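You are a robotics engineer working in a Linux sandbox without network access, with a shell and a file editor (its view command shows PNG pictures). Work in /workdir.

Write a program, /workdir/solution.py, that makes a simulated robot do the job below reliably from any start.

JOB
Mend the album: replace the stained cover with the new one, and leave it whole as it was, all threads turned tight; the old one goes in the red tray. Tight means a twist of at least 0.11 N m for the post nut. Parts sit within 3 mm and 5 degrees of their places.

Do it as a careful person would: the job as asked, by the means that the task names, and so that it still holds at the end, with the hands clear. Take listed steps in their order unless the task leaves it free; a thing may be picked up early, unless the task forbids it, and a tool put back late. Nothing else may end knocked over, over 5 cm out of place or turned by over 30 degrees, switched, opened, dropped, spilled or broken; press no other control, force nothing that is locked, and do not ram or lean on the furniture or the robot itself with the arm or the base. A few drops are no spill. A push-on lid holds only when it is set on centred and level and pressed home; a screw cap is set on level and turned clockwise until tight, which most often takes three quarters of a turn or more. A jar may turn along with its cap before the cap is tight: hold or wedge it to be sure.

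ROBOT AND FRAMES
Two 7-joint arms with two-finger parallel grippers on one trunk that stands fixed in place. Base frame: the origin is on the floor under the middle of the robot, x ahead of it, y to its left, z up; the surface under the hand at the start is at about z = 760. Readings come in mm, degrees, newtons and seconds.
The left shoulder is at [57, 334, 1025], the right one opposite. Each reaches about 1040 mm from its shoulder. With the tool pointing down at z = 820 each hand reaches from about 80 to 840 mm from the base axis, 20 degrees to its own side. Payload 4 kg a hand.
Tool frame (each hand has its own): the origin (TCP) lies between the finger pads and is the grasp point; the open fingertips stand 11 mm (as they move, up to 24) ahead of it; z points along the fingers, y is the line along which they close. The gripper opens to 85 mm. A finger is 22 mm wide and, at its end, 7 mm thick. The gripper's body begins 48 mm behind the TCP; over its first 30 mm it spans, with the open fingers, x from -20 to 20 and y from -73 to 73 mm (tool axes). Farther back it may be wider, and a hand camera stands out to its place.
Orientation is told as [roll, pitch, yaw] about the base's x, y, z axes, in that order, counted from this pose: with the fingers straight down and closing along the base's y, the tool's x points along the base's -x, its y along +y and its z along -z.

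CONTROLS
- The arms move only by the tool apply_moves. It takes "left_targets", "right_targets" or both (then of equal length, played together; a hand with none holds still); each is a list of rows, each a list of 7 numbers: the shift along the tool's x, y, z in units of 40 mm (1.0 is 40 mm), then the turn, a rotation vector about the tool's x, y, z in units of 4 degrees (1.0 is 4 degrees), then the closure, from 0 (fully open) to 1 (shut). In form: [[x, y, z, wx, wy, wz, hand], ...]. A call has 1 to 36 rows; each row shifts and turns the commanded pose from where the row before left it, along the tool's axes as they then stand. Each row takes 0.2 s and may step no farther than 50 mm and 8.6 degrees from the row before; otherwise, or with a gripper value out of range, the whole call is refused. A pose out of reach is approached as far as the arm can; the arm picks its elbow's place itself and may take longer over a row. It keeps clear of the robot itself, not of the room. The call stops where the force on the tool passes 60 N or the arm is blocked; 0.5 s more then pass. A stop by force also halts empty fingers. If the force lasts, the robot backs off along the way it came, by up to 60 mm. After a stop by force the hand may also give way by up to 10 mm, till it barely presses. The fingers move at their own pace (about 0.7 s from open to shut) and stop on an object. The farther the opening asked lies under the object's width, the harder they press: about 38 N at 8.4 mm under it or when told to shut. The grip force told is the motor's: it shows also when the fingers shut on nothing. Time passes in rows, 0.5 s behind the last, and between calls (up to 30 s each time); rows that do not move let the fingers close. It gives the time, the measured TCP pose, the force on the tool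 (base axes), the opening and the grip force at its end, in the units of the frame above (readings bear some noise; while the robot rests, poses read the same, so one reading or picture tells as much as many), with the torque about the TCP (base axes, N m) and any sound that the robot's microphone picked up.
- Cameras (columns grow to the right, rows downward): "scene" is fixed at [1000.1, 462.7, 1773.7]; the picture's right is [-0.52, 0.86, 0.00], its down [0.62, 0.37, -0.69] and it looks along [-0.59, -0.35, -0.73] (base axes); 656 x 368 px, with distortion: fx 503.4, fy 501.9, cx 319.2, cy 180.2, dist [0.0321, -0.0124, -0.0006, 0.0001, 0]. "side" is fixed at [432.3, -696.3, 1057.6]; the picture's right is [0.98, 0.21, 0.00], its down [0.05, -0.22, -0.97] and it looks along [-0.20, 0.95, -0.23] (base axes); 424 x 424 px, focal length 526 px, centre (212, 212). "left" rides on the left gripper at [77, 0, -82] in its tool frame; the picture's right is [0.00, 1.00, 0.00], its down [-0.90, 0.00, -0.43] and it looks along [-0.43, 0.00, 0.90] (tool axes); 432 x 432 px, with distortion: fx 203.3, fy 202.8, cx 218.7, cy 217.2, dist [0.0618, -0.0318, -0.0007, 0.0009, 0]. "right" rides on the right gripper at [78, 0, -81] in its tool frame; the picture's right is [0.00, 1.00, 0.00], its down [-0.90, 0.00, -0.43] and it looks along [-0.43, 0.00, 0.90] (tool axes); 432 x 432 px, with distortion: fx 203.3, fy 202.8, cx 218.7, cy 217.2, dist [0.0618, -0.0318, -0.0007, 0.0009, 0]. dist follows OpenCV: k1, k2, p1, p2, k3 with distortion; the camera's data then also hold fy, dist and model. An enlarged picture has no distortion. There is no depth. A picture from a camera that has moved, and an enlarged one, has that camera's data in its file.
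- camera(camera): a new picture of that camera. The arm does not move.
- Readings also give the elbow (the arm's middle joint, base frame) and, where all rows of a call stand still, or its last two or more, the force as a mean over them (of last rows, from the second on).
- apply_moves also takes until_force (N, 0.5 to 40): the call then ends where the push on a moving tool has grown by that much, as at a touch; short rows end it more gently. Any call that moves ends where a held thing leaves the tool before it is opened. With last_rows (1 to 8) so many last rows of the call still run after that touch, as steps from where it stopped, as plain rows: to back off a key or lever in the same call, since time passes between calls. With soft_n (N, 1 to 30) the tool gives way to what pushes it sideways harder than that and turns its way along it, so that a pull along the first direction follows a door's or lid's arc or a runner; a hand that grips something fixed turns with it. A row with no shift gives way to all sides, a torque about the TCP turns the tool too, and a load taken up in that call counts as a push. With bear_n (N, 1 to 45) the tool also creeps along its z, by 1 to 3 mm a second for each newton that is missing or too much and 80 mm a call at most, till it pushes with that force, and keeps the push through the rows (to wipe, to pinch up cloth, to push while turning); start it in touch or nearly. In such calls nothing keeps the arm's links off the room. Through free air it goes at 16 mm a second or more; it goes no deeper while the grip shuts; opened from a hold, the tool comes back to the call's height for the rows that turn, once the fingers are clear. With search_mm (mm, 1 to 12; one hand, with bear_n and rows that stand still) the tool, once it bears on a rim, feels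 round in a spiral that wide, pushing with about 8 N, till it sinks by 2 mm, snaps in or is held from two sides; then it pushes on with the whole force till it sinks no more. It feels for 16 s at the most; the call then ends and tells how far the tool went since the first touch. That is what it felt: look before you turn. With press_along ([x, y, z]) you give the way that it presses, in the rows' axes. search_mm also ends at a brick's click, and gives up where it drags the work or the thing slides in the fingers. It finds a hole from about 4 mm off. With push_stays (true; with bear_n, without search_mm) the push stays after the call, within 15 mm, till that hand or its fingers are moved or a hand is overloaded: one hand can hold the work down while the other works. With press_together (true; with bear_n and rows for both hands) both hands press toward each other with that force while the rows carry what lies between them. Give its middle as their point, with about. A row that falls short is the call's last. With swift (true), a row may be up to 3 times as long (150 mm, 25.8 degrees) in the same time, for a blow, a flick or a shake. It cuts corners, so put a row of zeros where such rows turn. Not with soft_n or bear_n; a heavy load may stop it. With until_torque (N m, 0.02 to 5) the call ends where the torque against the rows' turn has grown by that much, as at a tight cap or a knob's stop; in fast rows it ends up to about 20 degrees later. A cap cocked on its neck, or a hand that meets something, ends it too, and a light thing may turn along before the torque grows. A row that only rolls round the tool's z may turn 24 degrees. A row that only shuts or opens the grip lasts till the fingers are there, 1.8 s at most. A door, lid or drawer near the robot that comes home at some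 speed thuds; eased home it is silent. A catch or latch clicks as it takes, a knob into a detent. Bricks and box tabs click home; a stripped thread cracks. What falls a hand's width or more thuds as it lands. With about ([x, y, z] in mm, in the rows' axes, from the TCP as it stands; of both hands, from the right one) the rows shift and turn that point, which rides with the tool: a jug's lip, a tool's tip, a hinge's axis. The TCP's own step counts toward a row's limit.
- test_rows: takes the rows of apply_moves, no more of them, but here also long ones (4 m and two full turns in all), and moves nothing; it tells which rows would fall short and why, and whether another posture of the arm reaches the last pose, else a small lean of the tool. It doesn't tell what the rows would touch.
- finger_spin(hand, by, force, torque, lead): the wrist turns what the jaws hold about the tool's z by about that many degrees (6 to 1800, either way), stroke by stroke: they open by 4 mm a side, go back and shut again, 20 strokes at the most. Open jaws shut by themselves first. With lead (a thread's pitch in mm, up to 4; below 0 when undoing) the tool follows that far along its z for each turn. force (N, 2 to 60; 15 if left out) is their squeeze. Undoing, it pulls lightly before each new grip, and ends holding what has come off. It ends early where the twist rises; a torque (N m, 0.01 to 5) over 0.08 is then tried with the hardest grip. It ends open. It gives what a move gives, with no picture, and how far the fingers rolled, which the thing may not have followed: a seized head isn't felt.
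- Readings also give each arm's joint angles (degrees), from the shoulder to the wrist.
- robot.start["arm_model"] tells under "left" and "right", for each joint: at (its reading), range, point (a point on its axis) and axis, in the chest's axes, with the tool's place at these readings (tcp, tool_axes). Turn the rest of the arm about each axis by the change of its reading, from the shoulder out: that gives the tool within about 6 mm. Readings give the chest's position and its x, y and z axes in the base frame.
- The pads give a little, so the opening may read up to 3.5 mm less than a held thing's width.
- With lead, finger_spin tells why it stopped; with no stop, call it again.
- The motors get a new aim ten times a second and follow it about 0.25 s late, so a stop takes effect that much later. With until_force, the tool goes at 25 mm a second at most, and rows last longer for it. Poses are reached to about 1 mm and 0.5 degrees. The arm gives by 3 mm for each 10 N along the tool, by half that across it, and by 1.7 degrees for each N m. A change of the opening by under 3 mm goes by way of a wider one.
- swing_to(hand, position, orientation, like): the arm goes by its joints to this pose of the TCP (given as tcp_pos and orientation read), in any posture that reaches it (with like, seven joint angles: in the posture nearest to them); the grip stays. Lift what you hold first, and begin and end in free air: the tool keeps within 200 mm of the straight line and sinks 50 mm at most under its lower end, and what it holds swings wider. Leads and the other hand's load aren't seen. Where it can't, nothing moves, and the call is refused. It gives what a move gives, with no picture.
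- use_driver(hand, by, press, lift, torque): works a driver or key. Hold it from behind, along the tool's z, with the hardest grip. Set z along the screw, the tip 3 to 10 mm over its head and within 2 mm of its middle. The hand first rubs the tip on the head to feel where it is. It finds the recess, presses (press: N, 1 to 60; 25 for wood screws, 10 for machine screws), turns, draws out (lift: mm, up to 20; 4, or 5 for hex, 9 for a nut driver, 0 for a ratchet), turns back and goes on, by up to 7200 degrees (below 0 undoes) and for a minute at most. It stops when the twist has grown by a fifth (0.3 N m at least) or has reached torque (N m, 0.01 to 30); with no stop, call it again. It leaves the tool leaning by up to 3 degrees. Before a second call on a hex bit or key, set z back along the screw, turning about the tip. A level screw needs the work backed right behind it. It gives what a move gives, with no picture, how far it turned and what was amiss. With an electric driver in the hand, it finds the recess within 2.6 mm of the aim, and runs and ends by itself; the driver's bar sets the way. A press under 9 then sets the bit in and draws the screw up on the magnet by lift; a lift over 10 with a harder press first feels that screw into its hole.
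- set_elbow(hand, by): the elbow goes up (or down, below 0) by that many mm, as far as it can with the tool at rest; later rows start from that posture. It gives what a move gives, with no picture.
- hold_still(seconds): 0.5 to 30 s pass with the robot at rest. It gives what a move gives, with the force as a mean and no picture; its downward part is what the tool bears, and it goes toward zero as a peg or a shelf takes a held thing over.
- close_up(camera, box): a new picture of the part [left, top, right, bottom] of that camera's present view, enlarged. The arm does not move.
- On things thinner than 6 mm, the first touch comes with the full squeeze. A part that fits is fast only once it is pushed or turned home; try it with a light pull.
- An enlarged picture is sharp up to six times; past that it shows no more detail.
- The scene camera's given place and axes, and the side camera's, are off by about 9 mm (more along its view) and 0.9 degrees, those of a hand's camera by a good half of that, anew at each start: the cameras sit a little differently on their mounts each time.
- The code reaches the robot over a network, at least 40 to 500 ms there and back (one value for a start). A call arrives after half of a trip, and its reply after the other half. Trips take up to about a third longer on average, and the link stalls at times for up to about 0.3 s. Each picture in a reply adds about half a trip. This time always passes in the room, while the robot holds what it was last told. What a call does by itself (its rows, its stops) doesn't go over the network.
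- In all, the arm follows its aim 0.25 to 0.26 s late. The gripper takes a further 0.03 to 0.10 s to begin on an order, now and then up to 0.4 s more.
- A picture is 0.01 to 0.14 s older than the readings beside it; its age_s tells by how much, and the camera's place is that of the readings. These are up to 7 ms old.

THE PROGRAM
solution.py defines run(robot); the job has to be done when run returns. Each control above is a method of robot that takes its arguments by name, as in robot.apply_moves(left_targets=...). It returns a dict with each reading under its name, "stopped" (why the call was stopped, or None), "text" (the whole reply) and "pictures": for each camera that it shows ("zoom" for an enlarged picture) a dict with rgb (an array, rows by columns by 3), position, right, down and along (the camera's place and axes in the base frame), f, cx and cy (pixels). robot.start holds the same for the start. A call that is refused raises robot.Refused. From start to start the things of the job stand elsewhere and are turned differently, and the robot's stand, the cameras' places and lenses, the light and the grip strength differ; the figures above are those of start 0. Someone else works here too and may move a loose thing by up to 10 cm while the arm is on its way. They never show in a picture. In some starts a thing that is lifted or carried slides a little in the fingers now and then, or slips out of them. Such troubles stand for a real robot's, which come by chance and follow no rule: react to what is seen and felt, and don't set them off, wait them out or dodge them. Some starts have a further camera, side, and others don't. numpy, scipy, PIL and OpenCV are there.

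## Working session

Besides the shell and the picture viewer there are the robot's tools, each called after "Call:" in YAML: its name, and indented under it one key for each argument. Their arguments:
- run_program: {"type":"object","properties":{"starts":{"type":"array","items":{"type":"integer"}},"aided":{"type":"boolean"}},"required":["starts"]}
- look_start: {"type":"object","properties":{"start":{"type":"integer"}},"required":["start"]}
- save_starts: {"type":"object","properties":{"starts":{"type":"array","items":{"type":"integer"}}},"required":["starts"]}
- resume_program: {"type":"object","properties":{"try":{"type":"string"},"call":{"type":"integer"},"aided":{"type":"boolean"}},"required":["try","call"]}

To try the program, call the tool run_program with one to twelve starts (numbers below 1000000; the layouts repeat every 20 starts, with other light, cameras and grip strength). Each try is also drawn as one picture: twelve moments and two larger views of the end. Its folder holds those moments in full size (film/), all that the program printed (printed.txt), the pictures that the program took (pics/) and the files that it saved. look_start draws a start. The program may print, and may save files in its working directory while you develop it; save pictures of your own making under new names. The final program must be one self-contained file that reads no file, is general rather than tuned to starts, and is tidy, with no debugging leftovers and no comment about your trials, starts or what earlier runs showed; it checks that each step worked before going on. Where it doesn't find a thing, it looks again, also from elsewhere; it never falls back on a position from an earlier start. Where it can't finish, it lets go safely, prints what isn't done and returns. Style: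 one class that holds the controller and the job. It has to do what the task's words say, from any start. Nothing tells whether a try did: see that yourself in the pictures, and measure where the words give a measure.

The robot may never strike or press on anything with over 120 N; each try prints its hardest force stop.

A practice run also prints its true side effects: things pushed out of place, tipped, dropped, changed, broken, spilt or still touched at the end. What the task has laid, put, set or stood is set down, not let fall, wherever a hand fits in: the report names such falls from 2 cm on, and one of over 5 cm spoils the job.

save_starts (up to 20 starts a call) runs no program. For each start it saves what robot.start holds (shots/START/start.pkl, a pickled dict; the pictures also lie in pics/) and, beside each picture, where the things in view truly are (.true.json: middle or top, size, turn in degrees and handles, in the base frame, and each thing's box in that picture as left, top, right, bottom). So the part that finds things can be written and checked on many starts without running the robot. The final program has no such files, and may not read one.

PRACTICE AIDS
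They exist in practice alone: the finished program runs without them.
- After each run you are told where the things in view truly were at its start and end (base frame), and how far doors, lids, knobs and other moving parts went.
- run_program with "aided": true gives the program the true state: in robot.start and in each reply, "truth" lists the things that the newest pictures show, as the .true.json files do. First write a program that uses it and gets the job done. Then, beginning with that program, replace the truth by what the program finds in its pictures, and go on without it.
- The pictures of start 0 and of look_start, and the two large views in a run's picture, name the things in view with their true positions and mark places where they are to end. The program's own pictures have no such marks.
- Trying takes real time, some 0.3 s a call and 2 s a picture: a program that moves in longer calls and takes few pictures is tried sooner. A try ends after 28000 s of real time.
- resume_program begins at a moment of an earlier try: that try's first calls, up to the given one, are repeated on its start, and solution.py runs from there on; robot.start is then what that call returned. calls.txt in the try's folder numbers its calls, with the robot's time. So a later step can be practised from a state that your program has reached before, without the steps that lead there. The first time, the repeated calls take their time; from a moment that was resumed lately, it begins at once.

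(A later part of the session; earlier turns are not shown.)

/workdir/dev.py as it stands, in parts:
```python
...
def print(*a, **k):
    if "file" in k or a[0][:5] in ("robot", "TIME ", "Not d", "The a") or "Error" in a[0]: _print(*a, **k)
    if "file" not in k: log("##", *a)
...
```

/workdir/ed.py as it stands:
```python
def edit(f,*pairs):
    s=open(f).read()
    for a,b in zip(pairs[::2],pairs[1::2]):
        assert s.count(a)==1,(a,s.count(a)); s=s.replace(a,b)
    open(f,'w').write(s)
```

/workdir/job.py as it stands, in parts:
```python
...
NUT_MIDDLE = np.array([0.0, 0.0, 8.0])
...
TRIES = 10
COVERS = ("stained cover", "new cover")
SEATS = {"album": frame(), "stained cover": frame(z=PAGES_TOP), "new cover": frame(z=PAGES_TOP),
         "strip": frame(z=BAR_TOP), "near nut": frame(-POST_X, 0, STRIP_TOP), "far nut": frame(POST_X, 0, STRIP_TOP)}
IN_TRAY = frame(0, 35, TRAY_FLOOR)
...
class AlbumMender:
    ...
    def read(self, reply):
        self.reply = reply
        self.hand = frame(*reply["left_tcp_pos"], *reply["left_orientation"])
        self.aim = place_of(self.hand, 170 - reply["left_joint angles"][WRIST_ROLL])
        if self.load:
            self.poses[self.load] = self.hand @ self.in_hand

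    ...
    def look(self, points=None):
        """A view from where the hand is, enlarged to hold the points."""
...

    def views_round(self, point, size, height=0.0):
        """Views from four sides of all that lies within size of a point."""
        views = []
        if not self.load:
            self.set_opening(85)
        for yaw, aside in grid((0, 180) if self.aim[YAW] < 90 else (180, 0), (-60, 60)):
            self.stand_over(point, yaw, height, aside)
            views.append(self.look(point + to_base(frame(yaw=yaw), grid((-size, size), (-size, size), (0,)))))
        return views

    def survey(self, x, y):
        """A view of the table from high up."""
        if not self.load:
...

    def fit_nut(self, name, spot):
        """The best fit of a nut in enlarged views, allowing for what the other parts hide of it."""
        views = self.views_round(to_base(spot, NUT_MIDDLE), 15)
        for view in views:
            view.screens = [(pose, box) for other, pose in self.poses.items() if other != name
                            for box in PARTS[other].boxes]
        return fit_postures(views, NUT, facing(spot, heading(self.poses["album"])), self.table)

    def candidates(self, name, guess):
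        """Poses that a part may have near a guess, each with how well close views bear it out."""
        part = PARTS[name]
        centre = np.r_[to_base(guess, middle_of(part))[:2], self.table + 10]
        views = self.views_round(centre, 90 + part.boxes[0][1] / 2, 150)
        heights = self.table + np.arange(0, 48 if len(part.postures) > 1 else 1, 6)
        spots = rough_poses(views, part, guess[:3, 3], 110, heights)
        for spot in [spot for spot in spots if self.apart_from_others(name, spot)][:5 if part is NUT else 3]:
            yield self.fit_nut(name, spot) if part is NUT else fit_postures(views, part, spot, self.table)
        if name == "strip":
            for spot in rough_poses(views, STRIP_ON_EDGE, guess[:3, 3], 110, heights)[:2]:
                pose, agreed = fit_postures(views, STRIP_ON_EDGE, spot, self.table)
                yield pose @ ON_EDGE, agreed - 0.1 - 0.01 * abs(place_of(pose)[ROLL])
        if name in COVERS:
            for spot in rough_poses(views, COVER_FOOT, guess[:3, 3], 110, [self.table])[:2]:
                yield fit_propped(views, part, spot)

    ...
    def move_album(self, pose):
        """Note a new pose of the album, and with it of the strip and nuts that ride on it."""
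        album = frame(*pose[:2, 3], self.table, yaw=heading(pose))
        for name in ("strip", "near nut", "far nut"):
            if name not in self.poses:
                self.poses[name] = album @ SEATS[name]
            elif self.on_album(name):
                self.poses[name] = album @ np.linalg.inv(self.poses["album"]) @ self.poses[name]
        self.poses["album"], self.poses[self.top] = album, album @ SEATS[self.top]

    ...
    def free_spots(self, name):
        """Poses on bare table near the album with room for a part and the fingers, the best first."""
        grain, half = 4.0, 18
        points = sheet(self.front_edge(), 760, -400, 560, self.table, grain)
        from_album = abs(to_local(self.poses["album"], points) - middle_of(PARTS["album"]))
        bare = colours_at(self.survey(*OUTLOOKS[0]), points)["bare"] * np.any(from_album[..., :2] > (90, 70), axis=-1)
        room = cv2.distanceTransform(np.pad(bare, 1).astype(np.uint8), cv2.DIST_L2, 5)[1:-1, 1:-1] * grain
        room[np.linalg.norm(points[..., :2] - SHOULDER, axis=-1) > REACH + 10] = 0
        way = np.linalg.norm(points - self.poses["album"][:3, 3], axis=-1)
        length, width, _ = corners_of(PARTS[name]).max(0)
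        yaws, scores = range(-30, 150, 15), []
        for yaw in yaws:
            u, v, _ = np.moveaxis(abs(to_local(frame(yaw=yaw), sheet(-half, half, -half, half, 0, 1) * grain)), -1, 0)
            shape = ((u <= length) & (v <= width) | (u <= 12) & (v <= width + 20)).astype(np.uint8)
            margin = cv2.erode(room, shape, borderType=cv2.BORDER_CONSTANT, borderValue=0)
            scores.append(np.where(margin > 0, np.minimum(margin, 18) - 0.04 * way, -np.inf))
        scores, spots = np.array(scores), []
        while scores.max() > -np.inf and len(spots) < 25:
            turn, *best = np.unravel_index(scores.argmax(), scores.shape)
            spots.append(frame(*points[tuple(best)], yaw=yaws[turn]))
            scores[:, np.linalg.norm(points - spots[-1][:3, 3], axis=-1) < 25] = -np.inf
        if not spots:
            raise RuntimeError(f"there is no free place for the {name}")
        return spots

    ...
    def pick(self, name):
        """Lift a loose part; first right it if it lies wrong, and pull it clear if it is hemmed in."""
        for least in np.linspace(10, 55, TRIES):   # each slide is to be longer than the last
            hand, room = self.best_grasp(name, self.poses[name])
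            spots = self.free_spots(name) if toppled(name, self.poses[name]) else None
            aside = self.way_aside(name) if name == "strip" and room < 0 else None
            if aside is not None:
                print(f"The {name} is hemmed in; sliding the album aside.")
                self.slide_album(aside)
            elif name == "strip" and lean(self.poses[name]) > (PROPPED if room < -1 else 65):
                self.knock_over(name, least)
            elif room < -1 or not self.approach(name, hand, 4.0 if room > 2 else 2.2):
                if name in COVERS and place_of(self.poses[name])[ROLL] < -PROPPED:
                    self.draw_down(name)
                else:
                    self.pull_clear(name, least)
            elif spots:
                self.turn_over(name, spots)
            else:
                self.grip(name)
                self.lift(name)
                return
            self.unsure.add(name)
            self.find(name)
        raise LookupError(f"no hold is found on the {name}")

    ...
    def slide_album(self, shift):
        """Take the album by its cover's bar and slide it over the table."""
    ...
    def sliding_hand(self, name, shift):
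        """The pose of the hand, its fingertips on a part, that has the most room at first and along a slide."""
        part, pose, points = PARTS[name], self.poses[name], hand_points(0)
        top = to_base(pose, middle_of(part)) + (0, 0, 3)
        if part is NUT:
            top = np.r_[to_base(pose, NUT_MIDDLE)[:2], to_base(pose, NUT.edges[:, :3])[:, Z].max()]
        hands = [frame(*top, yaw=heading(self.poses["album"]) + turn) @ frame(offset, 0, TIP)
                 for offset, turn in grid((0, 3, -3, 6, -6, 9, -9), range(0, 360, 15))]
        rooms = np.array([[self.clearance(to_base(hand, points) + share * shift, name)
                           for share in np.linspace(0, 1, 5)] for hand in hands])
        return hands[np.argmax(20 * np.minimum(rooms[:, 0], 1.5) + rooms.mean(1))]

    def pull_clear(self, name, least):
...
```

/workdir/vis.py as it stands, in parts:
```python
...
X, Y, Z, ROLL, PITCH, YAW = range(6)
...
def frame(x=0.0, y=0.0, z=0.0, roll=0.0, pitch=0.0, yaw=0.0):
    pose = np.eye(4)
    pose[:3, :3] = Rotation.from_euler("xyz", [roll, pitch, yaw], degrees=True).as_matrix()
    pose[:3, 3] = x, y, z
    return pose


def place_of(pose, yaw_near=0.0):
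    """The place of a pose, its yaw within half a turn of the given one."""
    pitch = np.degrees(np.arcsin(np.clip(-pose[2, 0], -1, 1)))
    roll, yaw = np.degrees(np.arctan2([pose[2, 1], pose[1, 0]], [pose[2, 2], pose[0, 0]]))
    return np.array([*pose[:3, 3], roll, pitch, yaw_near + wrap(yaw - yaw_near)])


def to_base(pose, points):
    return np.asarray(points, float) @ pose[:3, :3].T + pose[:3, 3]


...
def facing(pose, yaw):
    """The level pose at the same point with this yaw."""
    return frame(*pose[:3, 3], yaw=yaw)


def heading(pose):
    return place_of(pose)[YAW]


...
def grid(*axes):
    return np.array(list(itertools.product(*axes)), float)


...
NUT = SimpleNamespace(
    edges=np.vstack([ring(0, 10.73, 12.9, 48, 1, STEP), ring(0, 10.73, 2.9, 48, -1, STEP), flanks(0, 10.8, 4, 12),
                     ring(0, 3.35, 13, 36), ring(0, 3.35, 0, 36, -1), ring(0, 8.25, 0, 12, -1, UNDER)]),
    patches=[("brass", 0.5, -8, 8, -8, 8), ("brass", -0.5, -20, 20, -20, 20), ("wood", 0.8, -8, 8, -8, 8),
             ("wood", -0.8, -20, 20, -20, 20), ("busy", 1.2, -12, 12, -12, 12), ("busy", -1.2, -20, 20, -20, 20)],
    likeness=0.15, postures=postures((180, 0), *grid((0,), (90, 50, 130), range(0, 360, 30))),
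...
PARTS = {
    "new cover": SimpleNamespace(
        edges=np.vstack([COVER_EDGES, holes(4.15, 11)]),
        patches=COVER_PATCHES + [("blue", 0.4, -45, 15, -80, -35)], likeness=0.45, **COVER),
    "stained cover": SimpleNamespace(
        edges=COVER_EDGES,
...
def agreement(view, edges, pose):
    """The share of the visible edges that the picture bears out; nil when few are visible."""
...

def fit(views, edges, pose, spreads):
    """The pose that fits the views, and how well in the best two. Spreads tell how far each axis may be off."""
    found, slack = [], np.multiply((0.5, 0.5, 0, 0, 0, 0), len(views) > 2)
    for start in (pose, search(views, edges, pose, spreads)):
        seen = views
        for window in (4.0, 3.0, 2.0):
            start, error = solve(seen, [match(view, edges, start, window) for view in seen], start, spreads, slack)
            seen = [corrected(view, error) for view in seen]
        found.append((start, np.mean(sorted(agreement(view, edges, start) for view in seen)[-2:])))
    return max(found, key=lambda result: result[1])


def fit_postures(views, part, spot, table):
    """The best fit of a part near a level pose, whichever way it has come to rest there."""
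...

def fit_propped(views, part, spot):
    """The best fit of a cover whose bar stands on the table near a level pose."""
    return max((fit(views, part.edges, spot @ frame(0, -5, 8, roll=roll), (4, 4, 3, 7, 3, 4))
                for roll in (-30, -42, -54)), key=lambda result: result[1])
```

```bash
cd /workdir && cat ed.py && python - <<'E'
from ed import edit
edit('vis.py','''def fit(views, edges, pose, spreads):
    """The pose that fits the views, and how well in the best two. Spreads tell how far each axis may be off."""
''','''def best_agreement(views, edges, pose):
    """The mean agreement of the two best views."""
    return np.mean(sorted(agreement(view, edges, pose) for view in views)[-2:])


def fit(views, edges, pose, spreads):
    """The pose that fits the views, and how well. Spreads tell how far each axis may be off."""
''','''        found.append((start, np.mean(sorted(agreement(view, edges, start) for view in seen)[-2:])))
''','''        found.append((start, best_agreement(seen, edges, start)))
''','''def fit_propped(views, part, spot):''','''def fit_strip(views, spot, table):
    """The best fit of the strip on a face. Any long edges are like its sides, so its ends must show too."""
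    part = PARTS["strip"]
    pose, agreed = fit_postures(views, part, spot, table)
    return pose, min(agreed, 0.15 + best_agreement(views, part.edges[abs(part.edges[:, X]) > 61], pose))


def fit_propped(views, part, spot):''')
edit('job.py','''    def views_round(self, point, size, height=0.0):
        """Views from four sides of all that lies within size of a point."""
        views = []
''','''    def views_round(self, name, point, size, height=0.0):
        """Views from four sides of all within size of a point; a small part may be partly behind the others."""
        views = []
''','''            views.append(self.look(point + to_base(frame(yaw=yaw), grid((-size, size), (-size, size), (0,)))))
''','''            views.append(self.look(point + to_base(frame(yaw=yaw), grid((-size, size), (-size, size), (0,)))))
            if name in SMALL_PARTS:
                views[-1].screens = [(pose, box) for other, pose in self.poses.items() if other != name
                                     for box in PARTS[other].boxes]
''','''    def fit_nut(self, name, spot):
        """The best fit of a nut in enlarged views, allowing for what the other parts hide of it."""
        views = self.views_round(to_base(spot, NUT_MIDDLE), 15)
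        for view in views:
            view.screens = [(pose, box) for other, pose in self.poses.items() if other != name
                            for box in PARTS[other].boxes]
        return fit_postures(views, NUT, facing(spot, heading(self.poses["album"])), self.table)

''','','''        views = self.views_round(centre, 90 + part.boxes[0][1] / 2, 150)
''','''        views = self.views_round(name, centre, 90 + part.boxes[0][1] / 2, 150)
''','''            yield self.fit_nut(name, spot) if part is NUT else fit_postures(views, part, spot, self.table)
''','''            if part is NUT:
                closer = self.views_round(name, to_base(spot, NUT_MIDDLE), 15)
                yield fit_postures(closer, part, facing(spot, heading(self.poses["album"])), self.table)
            elif name == "strip":
                yield fit_strip(views, spot, self.table)
            else:
                yield fit_postures(views, part, spot, self.table)
''','''agreed - 0.1 - 0.01 * abs(place_of(pose)[ROLL])''','''agreed - 0.1''',
'''COVERS = ("stained cover", "new cover")
''','''COVERS = ("stained cover", "new cover")
SMALL_PARTS = ("strip", "near nut", "far nut")
''','''        for name in ("strip", "near nut", "far nut"):
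''','''        for name in SMALL_PARTS:
''','''range(-30, 150, 15), []''','''range(0, 180, 15), []''',
'''                print(f"The {name} is hemmed in; sliding the album aside.")
                self.slide_album(aside)
            elif name == "strip" and lean''','''                self.slide_album(aside)
                raise RuntimeError(f"the {name} was hemmed in, so the album has been slid aside")
            if name == "strip" and lean''')
E
grep -n "views_round\|fit_nut\|fit_postures" dev.py x*.py | head; cat x12.py; cat dev.py | head -80
```

```text
def edit(f,*pairs):
    s=open(f).read()
    for a,b in zip(pairs[::2],pairs[1::2]):
        assert s.count(a)==1,(a,s.count(a)); s=s.replace(a,b)
    open(f,'w').write(s)
dev.py:6:_fit, _fit_postures = fit, fit_postures
dev.py:26:def fit_postures(views, part, spot, table):
dev.py:27:    QUIET[0] = 1; p, q = _fit_postures(views, part, spot, table); QUIET[0] = 0
def experiment(m, k):
    m.limit = 2100; name = "strip"
    def back(n):
        m.find_album(); b = m.album_home[:3, 3] - m.poses["album"][:3, 3]
        if np.linalg.norm(b) > 20: m.slide_album(b)
    def fetch(n): m.find_album(); m.find(n); m.pick(n); m.sight_load()
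    def drop():
        if not m.attempt(fetch, name): return
        d, dx, dyaw = m.rng.uniform(14, 26), m.rng.uniform(-25, 25), m.rng.normal(0, 4)
        try:
            m.travel(m.poses["album"] @ frame(dx, d, 58, yaw=dyaw) @ np.linalg.inv(m.in_hand))
            m.load = None; m.set_opening(34); m.play(m.pause(3)); log(f"## DROP d={d:.0f}")
        except RuntimeError as e: log("## natural", e); m.let_go()
        m.unsure.add(name)
    plain = m.attempt
    def attempt(step, n):
        if n == name and step == m.take_off:
            drop(); plain(step, n); plain(back, "x"); drop()
        if n == name and step == m.put_on: drop()
        return plain(step, n)
    m.attempt = attempt; m.mend()


# ---- development wrapper (not part of the final program) ----
import pickle, time, sys, traceback
np.set_printoptions(precision=1, suppress=True, linewidth=200)
_fit, _fit_postures = fit, fit_postures
LOG = open("log.txt", "w")
def log(*a): print(*a, file=LOG, flush=True)
_print = print
def print(*a, **k):
    if "file" in k or a[0][:5] in ("robot", "TIME ", "Not d", "The a") or "Error" in a[0]: _print(*a, **k)
    if "file" not in k: log("##", *a)
NM = {"strip": "spine strip", "near nut": "post nut", "far nut": "post nut", "tray": "red tray"}
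QUIET = [0]
def report(tag, views, name, pose, p, q):
    e = ""
    c = [t for v in views for t in v.truth if t["name"] == NM.get(name, name) and "centre" in t]
    if c:
        mid = to_base(p, middle_of(PARTS[name])); t = min(c, key=lambda t: np.linalg.norm(np.array(t["centre"]) - mid))
        e = f"err {mid - t['centre']} yaw {wrap(heading(p) - t.get('yaw', 0) - 90):.1f} tilt {t.get('tilt')}"
    log(f"      {tag} v{[v.n for v in views]} {name} q={q:.2f} {place_of(p)} moved {place_of(np.linalg.inv(pose) @ p)} {e}" + (f" lean {lean(p):.0f}" if lean(p) > 2 else ""))
def fit(views, edges, pose, spreads):
    p, q = _fit(views, edges, pose, spreads)
    if not QUIET[0]: report("fit", views, next((n for n, t in PARTS.items() if getattr(t, "edges", None) is edges), "posts"), pose, p, q)
    return p, q
def fit_postures(views, part, spot, table):
    QUIET[0] = 1; p, q = _fit_postures(views, part, spot, table); QUIET[0] = 0
    report("fit", views, next((n for n, t in PARTS.items() if t is part), "strip"), spot, p @ ON_EDGE if part is STRIP_ON_EDGE else p, q); return p, q
_fit_propped = fit_propped
def fit_propped(views, part, spot):
    QUIET[0] = 1; p, q = _fit_propped(views, part, spot); QUIET[0] = 0
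    report("fit", views, next(n for n, t in PARTS.items() if t is part), spot, p, q); return p, q
class Dev(AlbumMender):
    n = 0; depth = 0; calls = 0; faults = {}; rng = np.random.default_rng(0)
    def look(self, points=None):
        v = super().look(points); Dev.n += 1; v.n = Dev.n; v.truth = self.robot.last.get("truth", [])
        pic = self.robot.last["pictures"]["zoom"]
        pickle.dump(dict(pic=pic, hand=v.hand, mount=self.mount, opening=v.opening, load=(self.in_hand, self.load), truth=v.truth, poses=dict(self.poses), table=self.table), open(f"v{v.n:03d}.pkl", "wb"))
        return v
    def state(self, tag):
        log("   STATE", tag, [(t["name"][:9], t["centre"], t.get("yaw"), t.get("tilt")) for t in self.look().truth if t["name"] in ("post nut", "album", "spine strip") and "centre" in t])
    def drop_now(self, rows):
        k = int(self.rng.integers(1, len(rows))); name = self.load; self.load = None
        cl = float(np.clip(0.99 - (PARTS[name].width + 12) / 88.5, 0, 1))
        self.read(self.robot.apply_moves(left_targets=np.array((rows[:k] + [r[:6] + [cl] for r in (rows[k:] + self.pause(3))[:3]])[-36:]).tolist()))
        self.play(self.pause(3)); self.unsure.add(name); self.fallen.add(name)
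        raise RuntimeError(f"INJECTED drop of the {name} at {self.aim[:3].round()}")
    def play(self, rows, **o):
        if self.load and not o and 4 < len(rows) < 34 and self.faults.get(self.load, 0) > 0 and sys._getframe(1).f_code.co_name in ("fly", "rise") and self.rng.random() < self.chance:
            self.faults[self.load] -= 1; self.drop_now(rows)
        if self.reply["t"] > getattr(self, "limit", 1500): raise KeyboardInterrupt
        try: return super().play(rows, **o)
        finally:
            r = self.reply; Dev.calls += 1
            if o or r["stopped"] or "reach" in r["text"] or sys._getframe(1).f_code.co_name == "is_threaded" and len(rows) > 6:
                log(f"      play t={r['t']} {len(rows)} {({k: v for k, v in o.items() if k != 'about'})} {self.aim} F{r.get('left_mean force', r['left_contact_force'])} T{r['left_torque'][2]} op {r['left_opening']} {(r['stopped'] or '')[-50:]} {'REACH' if 'reach' in r['text'] else ''}")
    def settle(self, target, tol):
        c = Dev.calls; super().settle(target, tol)
        log(f"      settle {tol} n={Dev.calls - c} {np.round(place_of(target, self.aim[YAW]) - self.aim, 2).tolist()}")
def traced(name):
    f = getattr(Dev, name)
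    def g(self, *a, **k):
        if name == "best_grasp" and sys._getframe(1).f_code.co_name != "pick": return f(self, *a, **k)
        log("  " * Dev.depth + f"{name} {[x for x in a if isinstance(x, str)]} t={self.reply['t']}"); Dev.depth += 1
        try:
            r = f(self, *a, **k)
            if name == "best_grasp": log("  " * Dev.depth + f"clearance {r[1]:.1f} {place_of(r[0])}")
            elif name == "free_spots": log("  " * Dev.depth + f"spot {place_of(r[0])}")
            elif name == "gauge_nut": log("  " * Dev.depth + f"in hand {self.in_hand[:3, 3]}")
            elif r is not None: log("  " * Dev.depth + f"{name} -> {place_of(r) if isinstance(r, np.ndarray) and r.shape == (4, 4) else r}")
            if name == "grip": log("  " * Dev.depth + f"opening {self.reply['left_opening']}")
            if name == "swing": log("   joints", self.reply[a[0] + "_joint angles"], self.reply[a[0] + "_elbow"], self.reply["stopped"])
            if name == "calibrate": log("table", self.table, "mount", place_of(self.mount), "right", self.reply["right_joint angles"], self.reply["right_elbow"])
            return r
        finally: Dev.depth -= 1
    setattr(Dev, name, g)
for _n in "get_ready touch_table calibrate find_supply take_off discard put_on screw_on check_album unscrew start_nut tighten is_threaded pick set_down let_go free_spots examine best_grasp lower_on_posts pull_clear turn_over gauge_nut way_out swing knock_over draw_down".split(): traced(_n)
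class Tap:
    def __init__(s, r): s.r = r; s.start = r.start if "left" in r.start.get("pictures", {}) else r.camera(camera="left"); s.Refused = r.Refused
    def __getattr__(s, n): return getattr(s.r, n)
```

```bash
cd /workdir && cat vis.py job.py dev.py x12.py > solution.py && python -c "import ast;ast.parse(open('solution.py').read())" && python -m pyflakes <(cat vis.py job.py) 2>&1 | head; cat sm.sh
```

```text
python3.13: No module named pyflakes
#!/bin/bash
for d in runs/$1_*; do echo "== ${d##*start} $(grep -nE "^## " $d/log.txt | grep -vE "robot time" | sed -E "s/## (Trouble: )?//; s/INJECTED drop of the/DROP/; s/ at \[.*//; s/ out of the fingers//; s/; looking for it//" | cut -c1-60 | tr '\n' ' ')"; done
```

Call:
run_program:
  starts: [206,219,224,202,208,214,226,304]
  aided: true

```text
start 206: the program ran to its end; ended at 1504 s after 702 calls; force stops 0; side effects: none; picture: runs/036_start206/film.png
truly, at the start (base frame, mm): album middle [385.0, 77.0, 784.0], turned -87.0 degrees; new cover middle [341.0, 215.0, 777.0], turned -94.0 degrees; spine strip middle [383.0, 120.0, 796.0], turned -87.0 degrees; post nut middle [341.0, 118.0, 805.0], turned -87.0 degrees; post nut middle [425.0, 122.0, 805.0], turned -87.0 degrees; stained cover middle [385.0, 77.0, 787.0], turned -87.0 degrees; red tray top [377.0, -120.0, 764.0], turned -90.0 degrees; red tray middle [377.0, -120.0, 771.0], turned -90.0 degrees; blank board middle [615.0, -30.0, 761.0], turned 2.0 degrees; blank board middle [620.0, 70.0, 761.0], turned -3.0 degrees; cover board middle [615.0, 220.0, 761.0], turned -87.0 degrees; pencil middle [745.0, 0.0, 764.0], turned 82.0 degrees; red thread end middle [754.0, -212.0, 763.0]; bone folder middle [725.0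, 288.0, 763.0], turned -82.0 degrees
truly, at the end (base frame, mm): album middle [390.0, 68.0, 784.0], turned -82.0 degrees; new cover middle [390.0, 68.0, 787.0], turned -82.0 degrees; spine strip middle [385.0, 110.0, 796.0], turned -82.0 degrees; post nut middle [343.0, 104.0, 805.0], turned 29.0 degrees; post nut middle [426.0, 116.0, 805.0], turned 27.0 degrees; stained cover middle [378.0, -126.0, 769.0], turned -91.0 degrees; red tray top [377.0, -120.0, 764.0], turned -90.0 degrees; blank board middle [620.0, 70.0, 761.0], turned -3.0 degrees; red tray middle [377.0, -120.0, 771.0], turned -90.0 degrees; blank board middle [615.0, -30.0, 761.0], turned 2.0 degrees; cover rest middle [341.0, 215.0, 766.0], turned -4.0 degrees; cover board middle [615.0, 220.0, 761.0], turned -87.0 degrees; red thread tail middle [608.0, -571.0, 763.0]; eraser middle [730.0, 160.0, 766.0], turned -70.0 degrees; red thread middle [618.0, -551.0, 763.0]; pencil middle [745.0, 0.0, 764.0], turned 82.0 degrees
The album is mended.
robot time 1503.4 real 2050 views 153 calls 547

start 219: the program ran to its end; ended at 1600 s after 767 calls; force stops 0; side effects: none; picture: runs/036_start219/film.png
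truly, at the start (base frame, mm): album middle [477.0, 44.0, 784.0], turned -86.0 degrees; new cover middle [500.0, 211.0, 777.0], turned -118.0 degrees; spine strip middle [475.0, 87.0, 796.0], turned -86.0 degrees; post nut middle [433.0, 85.0, 805.0], turned -86.0 degrees; post nut middle [517.0, 90.0, 805.0], turned -86.0 degrees; stained cover middle [477.0, 44.0, 787.0], turned -86.0 degrees; red tray top [477.0, -120.0, 764.0], turned -90.0 degrees; red tray middle [477.0, -120.0, 771.0], turned -90.0 degrees; cover board middle [715.0, 220.0, 761.0], turned -87.0 degrees; blank board middle [715.0, -30.0, 761.0], turned 2.0 degrees; bone folder middle [825.0, 288.0, 763.0], turned -82.0 degrees; blank board middle [720.0, 70.0, 761.0], turned -3.0 degrees
truly, at the end (base frame, mm): album middle [489.0, 31.0, 784.0], turned -80.0 degrees; new cover middle [490.0, 31.0, 787.0], turned -80.0 degrees; spine strip middle [483.0, 74.0, 796.0], turned 100.0 degrees; post nut middle [441.0, 66.0, 805.0], turned 29.0 degrees; post nut middle [523.0, 80.0, 805.0], turned 28.0 degrees; stained cover middle [474.0, -129.0, 769.0], turned -90.0 degrees; red tray top [477.0, -120.0, 764.0], turned -90.0 degrees; cover rest middle [500.0, 211.0, 766.0], turned -28.0 degrees; red tray middle [477.0, -120.0, 771.0], turned -90.0 degrees; blank board middle [720.0, 70.0, 761.0], turned -3.0 degrees; blank board middle [715.0, -30.0, 761.0], turned 2.0 degrees; cover board middle [715.0, 220.0, 761.0], turned -87.0 degrees; curved needle middle [648.0, -549.0, 763.0], turned 84.0 degrees
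The album is mended.
robot time 1599.5 real 2126 views 175 calls 590

start 224: the program ran to its end; ended at 1545 s after 773 calls; force stops 0; side effects: none; picture: runs/036_start224/film.png
truly, at the start (base frame, mm): album middle [374.0, 111.0, 784.0], turned -84.0 degrees; new cover middle [333.0, 252.0, 777.0], turned -92.0 degrees; spine strip middle [370.0, 154.0, 796.0], turned -84.0 degrees; post nut middle [328.0, 150.0, 805.0], turned -84.0 degrees; post nut middle [411.0, 158.0, 805.0], turned -84.0 degrees; stained cover middle [374.0, 111.0, 787.0], turned -84.0 degrees; red tray top [377.0, -120.0, 764.0], turned -90.0 degrees; red tray middle [377.0, -120.0, 771.0], turned -90.0 degrees; cover rest middle [333.0, 252.0, 766.0], turned -2.0 degrees; blank board middle [615.0, -30.0, 761.0], turned 2.0 degrees; blank board middle [620.0, 70.0, 761.0], turned -3.0 degrees; cover board middle [615.0, 220.0, 761.0], turned -87.0 degrees; bone folder middle [725.0, 288.0, 763.0], turned -82.0 degrees
truly, at the end (base frame, mm): album middle [378.0, 105.0, 784.0], turned -78.0 degrees; new cover middle [378.0, 105.0, 787.0], turned -78.0 degrees; spine strip middle [369.0, 148.0, 796.0], turned 102.0 degrees; post nut middle [328.0, 139.0, 805.0], turned 30.0 degrees; post nut middle [410.0, 156.0, 805.0], turned 29.0 degrees; stained cover middle [377.0, -126.0, 769.0], turned -90.0 degrees; red tray top [377.0, -120.0, 764.0], turned -90.0 degrees; blank board middle [620.0, 70.0, 761.0], turned -3.0 degrees; red tray middle [377.0, -120.0, 771.0], turned -90.0 degrees; blank board middle [615.0, -30.0, 761.0], turned 2.0 degrees; cover rest middle [333.0, 252.0, 766.0], turned -2.0 degrees; curved needle middle [548.0, -549.0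, 763.0], turned 84.0 degrees; cover board middle [615.0, 220.0, 761.0], turned -87.0 degrees; red thread tail middle [608.0, -571.0, 763.0]; red thread middle [618.0, -551.0, 763.0]; eraser middle [730.0, 160.0, 766.0], turned -70.0 degrees
truly, parts that move: lamp switch turns from -12 (shut) to 12 (open) degrees: 12 at the start, 12 to 12 on the way, 12 at the end
The album is mended.
robot time 1544.5 real 2199 views 172 calls 599

start 202: the program ran to its end; ended at 1335 s after 676 calls; force stops 0; side effects: none; picture: runs/036_start202/film.png
truly, at the start (base frame, mm): album middle [388.0, 83.0, 784.0], turned -55.0 degrees; new cover middle [431.0, 265.0, 777.0], turned -68.0 degrees; spine strip middle [363.0, 118.0, 796.0], turned -55.0 degrees; post nut middle [329.0, 94.0, 805.0], turned -55.0 degrees; post nut middle [398.0, 142.0, 805.0], turned -55.0 degrees; stained cover middle [388.0, 83.0, 787.0], turned -55.0 degrees; red tray top [377.0, -120.0, 764.0], turned -90.0 degrees; red tray middle [377.0, -120.0, 771.0], turned -90.0 degrees; cover board middle [615.0, 220.0, 761.0], turned -87.0 degrees; blank board middle [615.0, -30.0, 761.0], turned 2.0 degrees; bone folder middle [725.0, 288.0, 763.0], turned -82.0 degrees; blank board middle [620.0, 70.0, 761.0], turned -3.0 degrees
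truly, at the end (base frame, mm): album middle [395.0, 79.0, 784.0], turned -44.0 degrees; new cover middle [395.0, 79.0, 787.0], turned -44.0 degrees; spine strip middle [364.0, 109.0, 796.0], turned 136.0 degrees; post nut middle [335.0, 78.0, 805.0], turned 69.0 degrees; post nut middle [393.0, 139.0, 805.0], turned 50.0 degrees; stained cover middle [376.0, -131.0, 769.0], turned -90.0 degrees; red tray top [377.0, -120.0, 764.0], turned -90.0 degrees; blank board middle [620.0, 70.0, 761.0], turned -3.0 degrees; red tray middle [377.0, -120.0, 771.0], turned -90.0 degrees; blank board middle [615.0, -30.0, 761.0], turned 2.0 degrees; cover rest middle [431.0, 265.0, 766.0], turned 22.0 degrees; cover board middle [615.0, 220.0, 761.0], turned -87.0 degrees; red thread tail middle [608.0, -571.0, 763.0]; pencil middle [745.0, 0.0, 764.0], turned 82.0 degrees; red thread middle [618.0, -551.0, 763.0]
The album is mended.
robot time 1335.1 real 2033 views 163 calls 511

start 208: the program ran to its end; ended at 1323 s after 655 calls; force stops 0; side effects: none; picture: runs/036_start208/film.png
truly, at the start (base frame, mm): album middle [419.0, 64.0, 784.0], turned -92.0 degrees; new cover middle [375.0, 227.0, 777.0], turned -118.0 degrees; spine strip middle [420.0, 107.0, 796.0], turned -92.0 degrees; post nut middle [378.0, 109.0, 805.0], turned -92.0 degrees; post nut middle [462.0, 105.0, 805.0], turned -92.0 degrees; stained cover middle [419.0, 64.0, 787.0], turned -92.0 degrees; red tray top [377.0, -170.0, 764.0], turned -90.0 degrees; cover rest middle [375.0, 227.0, 766.0], turned -28.0 degrees; cover board middle [615.0, 170.0, 761.0], turned -87.0 degrees; red tray middle [377.0, -170.0, 771.0], turned -90.0 degrees; bone folder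 middle [725.0, 238.0, 763.0], turned -82.0 degrees; blank board middle [615.0, -80.0, 761.0], turned 2.0 degrees; blank board middle [620.0, 20.0, 761.0], turned -3.0 degrees; eraser middle [730.0, 110.0, 766.0], turned -70.0 degrees; pencil middle [745.0, -50.0, 764.0], turned 82.0 degrees; lamp post middle [944.0, 342.0, 1115.0], turned to 0.0 degrees (shut 0.0, open 60.0)
truly, at the end (base frame, mm): album middle [420.0, 55.0, 784.0], turned -84.0 degrees; new cover middle [420.0, 55.0, 787.0], turned -84.0 degrees; spine strip middle [416.0, 97.0, 796.0], turned -84.0 degrees; post nut middle [374.0, 94.0, 805.0], turned 29.0 degrees; post nut middle [458.0, 102.0, 805.0], turned 27.0 degrees; stained cover middle [374.0, -180.0, 769.0], turned -90.0 degrees; red tray top [377.0, -170.0, 764.0], turned -90.0 degrees; blank board middle [620.0, 20.0, 761.0], turned -3.0 degrees; cover rest middle [375.0, 227.0, 766.0], turned -28.0 degrees; cover board middle [615.0, 170.0, 761.0], turned -87.0 degrees; blank board middle [615.0, -80.0, 761.0], turned 2.0 degrees; red tray middle [377.0, -170.0, 771.0], turned -90.0 degrees; eraser middle [730.0, 110.0, 766.0], turned -70.0 degrees; red thread tail middle [608.0, -621.0, 763.0]; red thread middle [618.0, -601.0, 763.0]; pencil middle [745.0, -50.0, 764.0], turned 82.0 degrees
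truly, parts that move: lamp post turns from 0 (shut) to 60 (open) degrees: 0 at the start, 0 to 0 on the way, 0 at the end; lamp switch turns from -12 (shut) to 12 (open) degrees: 12 at the start, 12 to 12 on the way, 12 at the end
The album is mended.
robot time 1323.0 real 1913 views 149 calls 504

start 214: the program ran to its end; ended at 1343 s after 691 calls; force stops 0; side effects: none; picture: runs/036_start214/film.png
truly, at the start (base frame, mm): album middle [487.0, 55.0, 784.0], turned -89.0 degrees; new cover middle [537.0, 232.0, 777.0], turned -55.0 degrees; spine strip middle [487.0, 98.0, 796.0], turned -89.0 degrees; post nut middle [445.0, 97.0, 805.0], turned -89.0 degrees; post nut middle [529.0, 98.0, 805.0], turned -89.0 degrees; stained cover middle [487.0, 55.0, 787.0], turned -89.0 degrees; red tray top [477.0, -170.0, 764.0], turned -90.0 degrees; red tray middle [477.0, -170.0, 771.0], turned -90.0 degrees; cover board middle [715.0, 170.0, 761.0], turned -87.0 degrees; bone folder middle [825.0, 238.0, 763.0], turned -82.0 degrees; blank board middle [715.0, -80.0, 761.0], turned 2.0 degrees; blank board middle [720.0, 20.0, 761.0], turned -3.0 degrees; eraser middle [830.0, 110.0, 766.0], turned -70.0 degrees
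truly, at the end (base frame, mm): album middle [491.0, 47.0, 784.0], turned -85.0 degrees; new cover middle [490.0, 47.0, 787.0], turned -85.0 degrees; spine strip middle [487.0, 90.0, 796.0], turned 95.0 degrees; post nut middle [445.0, 86.0, 805.0], turned 29.0 degrees; post nut middle [529.0, 94.0, 805.0], turned 27.0 degrees; stained cover middle [478.0, -175.0, 769.0], turned -90.0 degrees; red tray top [477.0, -170.0, 764.0], turned -90.0 degrees; cover rest middle [537.0, 232.0, 766.0], turned 35.0 degrees; red tray middle [477.0, -170.0, 771.0], turned -90.0 degrees; blank board middle [720.0, 20.0, 761.0], turned -3.0 degrees; cover board middle [715.0, 170.0, 761.0], turned -87.0 degrees; blank board middle [715.0, -80.0, 761.0], turned 2.0 degrees
The album is mended.
robot time 1343.2 real 1999 views 161 calls 528

start 226: the program ran to its end; ended at 1741 s after 789 calls; force stops 0; side effects: none; picture: runs/036_start226/film.png
truly, at the start (base frame, mm): album middle [385.0, 77.0, 784.0], turned -87.0 degrees; new cover middle [341.0, 215.0, 777.0], turned -94.0 degrees; spine strip middle [383.0, 120.0, 796.0], turned -87.0 degrees; post nut middle [341.0, 118.0, 805.0], turned -87.0 degrees; post nut middle [425.0, 122.0, 805.0], turned -87.0 degrees; stained cover middle [385.0, 77.0, 787.0], turned -87.0 degrees; red tray top [377.0, -120.0, 764.0], turned -90.0 degrees; red tray middle [377.0, -120.0, 771.0], turned -90.0 degrees; cover board middle [615.0, 220.0, 761.0], turned -87.0 degrees; blank board middle [615.0, -30.0, 761.0], turned 2.0 degrees; blank board middle [620.0, 70.0, 761.0], turned -3.0 degrees; bone folder middle [725.0, 288.0, 763.0], turned -82.0 degrees; eraser middle [730.0, 160.0, 766.0],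 turned -70.0 degrees
truly, at the end (base frame, mm): album middle [390.0, 69.0, 784.0], turned -78.0 degrees; new cover middle [390.0, 69.0, 787.0], turned -78.0 degrees; spine strip middle [381.0, 111.0, 796.0], turned -78.0 degrees; post nut middle [340.0, 102.0, 805.0], turned 29.0 degrees; post nut middle [422.0, 120.0, 805.0], turned 27.0 degrees; stained cover middle [375.0, -131.0, 769.0], turned -90.0 degrees; red tray top [377.0, -120.0, 764.0], turned -90.0 degrees; blank board middle [620.0, 70.0, 761.0], turned -3.0 degrees; red tray middle [377.0, -120.0, 771.0], turned -90.0 degrees; blank board middle [615.0, -30.0, 761.0], turned 2.0 degrees; cover rest middle [341.0, 216.0, 766.0], turned -4.0 degrees; cover board middle [615.0, 220.0, 761.0], turned -87.0 degrees; red thread tail middle [608.0, -571.0, 763.0]; pencil middle [745.0, 0.0, 764.0], turned 82.0 degrees; eraser middle [730.0, 160.0, 766.0], turned -70.0 degrees; red thread middle [618.0, -551.0, 763.0]
The album is mended.
robot time 1740.7 real 2208 views 180 calls 607

start 304: the program ran to its end; ended at 1290 s after 671 calls; force stops 0; side effects: none; picture: runs/036_start304/film.png
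truly, at the start (base frame, mm): album middle [374.0, 111.0, 784.0], turned -84.0 degrees; new cover middle [333.0, 252.0, 777.0], turned -92.0 degrees; spine strip middle [370.0, 154.0, 796.0], turned -84.0 degrees; post nut middle [328.0, 150.0, 805.0], turned -84.0 degrees; post nut middle [411.0, 158.0, 805.0], turned -84.0 degrees; stained cover middle [374.0, 111.0, 787.0], turned -84.0 degrees; red tray top [377.0, -120.0, 764.0], turned -90.0 degrees; red tray middle [377.0, -120.0, 771.0], turned -90.0 degrees; blank board middle [615.0, -30.0, 761.0], turned 2.0 degrees; blank board middle [620.0, 70.0, 761.0], turned -3.0 degrees; cover board middle [615.0, 220.0, 761.0], turned -87.0 degrees; bone folder middle [725.0, 289.0, 763.0], turned -82.0 degrees; pencil middle [745.0, 0.0, 764.0], turned 82.0 degrees
truly, at the end (base frame, mm): album middle [380.0, 103.0, 784.0], turned -73.0 degrees; new cover middle [380.0, 103.0, 787.0], turned -73.0 degrees; spine strip middle [368.0, 145.0, 796.0], turned -73.0 degrees; post nut middle [327.0, 132.0, 805.0], turned 16.0 degrees; post nut middle [407.0, 156.0, 805.0], turned 27.0 degrees; stained cover middle [376.0, -131.0, 769.0], turned -90.0 degrees; red tray top [377.0, -120.0, 764.0], turned -90.0 degrees; blank board middle [620.0, 70.0, 761.0], turned -3.0 degrees; red tray middle [377.0, -120.0, 771.0], turned -90.0 degrees; blank board middle [615.0, -30.0, 761.0], turned 2.0 degrees; cover rest middle [333.0, 252.0, 766.0], turned -2.0 degrees; cover board middle [615.0, 220.0, 761.0], turned -87.0 degrees; red thread tail middle [608.0, -571.0, 763.0]; eraser middle [730.0, 160.0, 766.0], turned -70.0 degrees; pencil middle [745.0, 0.0, 764.0], turned 82.0 degrees; red thread middle [618.0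, -551.0, 763.0]
The album is mended.
robot time 1290.2 real 1977 views 156 calls 513
```

```bash
cd /workdir && cp final_032.py solution.py; for d in runs/036_*; do echo "== $d"; grep "^##" $d/log.txt | cut -c4-90 | uniq -c | cut -c5- ; done
```

```text
== runs/036_start202
  1 DROP d=20
  1 Trouble: the strip was hemmed in, so the album has been slid aside.
  1 The strip is tipped up; laying it flat.
  1 DROP d=16
  1 Trouble: the strip was hemmed in, so the album has been slid aside.
  1 The strip is tipped up; laying it flat.
  1 Trouble: something is in the hand's way.
  1 The strip is tipped up; laying it flat.
  1 DROP d=16
  1 The album is mended.
  1 robot time 1335.1 real 2033 views 163 calls 511
== runs/036_start206
  1 DROP d=21
  1 Trouble: the strip was hemmed in, so the album has been slid aside.
  1 DROP d=17
  1 Trouble: the strip was hemmed in, so the album has been slid aside.
  1 DROP d=15
  1 No room at the strip; pulling it clear.
  1 The album is mended.
  1 robot time 1503.4 real 2050 views 153 calls 547
== runs/036_start208
  1 DROP d=22
  1 Trouble: the strip was hemmed in, so the album has been slid aside.
  1 DROP d=16
  1 Trouble: the strip was hemmed in, so the album has been slid aside.
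  1 DROP d=19
  1 The album is mended.
  1 robot time 1323.0 real 1913 views 149 calls 504
== runs/036_start214
  1 DROP d=22
  1 Trouble: the strip was hemmed in, so the album has been slid aside.
  2 The strip is tipped up; laying it flat.
  1 DROP d=26
  1 Trouble: the strip was hemmed in, so the album has been slid aside.
  1 DROP d=20
  1 No room at the strip; pulling it clear.
  1 The album is mended.
  1 robot time 1343.2 real 1999 views 161 calls 528
== runs/036_start219
  1 DROP d=25
  1 Trouble: the strip was hemmed in, so the album has been slid aside.
  1 DROP d=15
  1 Trouble: the strip was hemmed in, so the album has been slid aside.
  1 No room at the strip; pulling it clear.
  1 Trouble: the strip slipped out of the fingers.
  1 Trouble: the stained cover slipped out of the fingers.
  1 DROP d=20
  1 No room at the strip; pulling it clear.
  1 The strip is tipped up; laying it flat.
  2 No room at the strip; pulling it clear.
  1 The album is mended.
  1 robot time 1599.5 real 2126 views 175 calls 590
== runs/036_start224
  1 DROP d=25
  1 Trouble: the strip was hemmed in, so the album has been slid aside.
  1 The strip is tipped up; laying it flat.
  1 DROP d=23
  1 Trouble: the strip was hemmed in, so the album has been slid aside.
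  1 The strip is tipped up; laying it flat.
  2 No room at the strip; pulling it clear.
  1 Trouble: the strip is no longer under the hand.
  1 DROP d=20
  1 No room at the strip; pulling it clear.
  1 The album is mended.
  1 robot time 1544.5 real 2199 views 172 calls 599
== runs/036_start226
  1 Trouble: the far nut does not lie on the table.
  1 Trouble: the far nut slipped out of the fingers.
  1 DROP d=16
  1 Trouble: the strip was hemmed in, so the album has been slid aside.
  1 No room at the strip; pulling it clear.
  1 DROP d=24
  1 Trouble: the strip was hemmed in, so the album has been slid aside.
  1 DROP d=25
  1 No room at the strip; pulling it clear.
  1 The album is mended.
  1 robot time 1740.7 real 2208 views 180 calls 607
== runs/036_start304
  1 DROP d=19
  1 Trouble: the strip was hemmed in, so the album has been slid aside.
  1 DROP d=20
  1 Trouble: the strip was hemmed in, so the album has been slid aside.
  1 DROP d=16
  1 No room at the strip; pulling it clear.
  1 The album is mended.
  1 robot time 1290.2 real 1977 views 156 calls 513
```

```bash
cd /workdir && cat vis.py job.py > solution.py && cp solution.py final_037.py && cp vis.py vis_037.py && cp job.py job_037.py && awk 'length>120' solution.py | wc -l && python - <<'E'
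import ast,re
s=open('solution.py').read(); t=ast.parse(s)
names=[n.name for n in ast.walk(t) if isinstance(n,(ast.FunctionDef,ast.ClassDef))]+[x.id for n in t.body if isinstance(n,ast.Assign) for tg in n.targets for x in ast.walk(tg) if isinstance(x,ast.Name)]
print([n for n in names if len(re.findall(r'\b'+n+r'\b',s))<2])
E
```

```text
0
['run', '__init__', 'PITCH']
```

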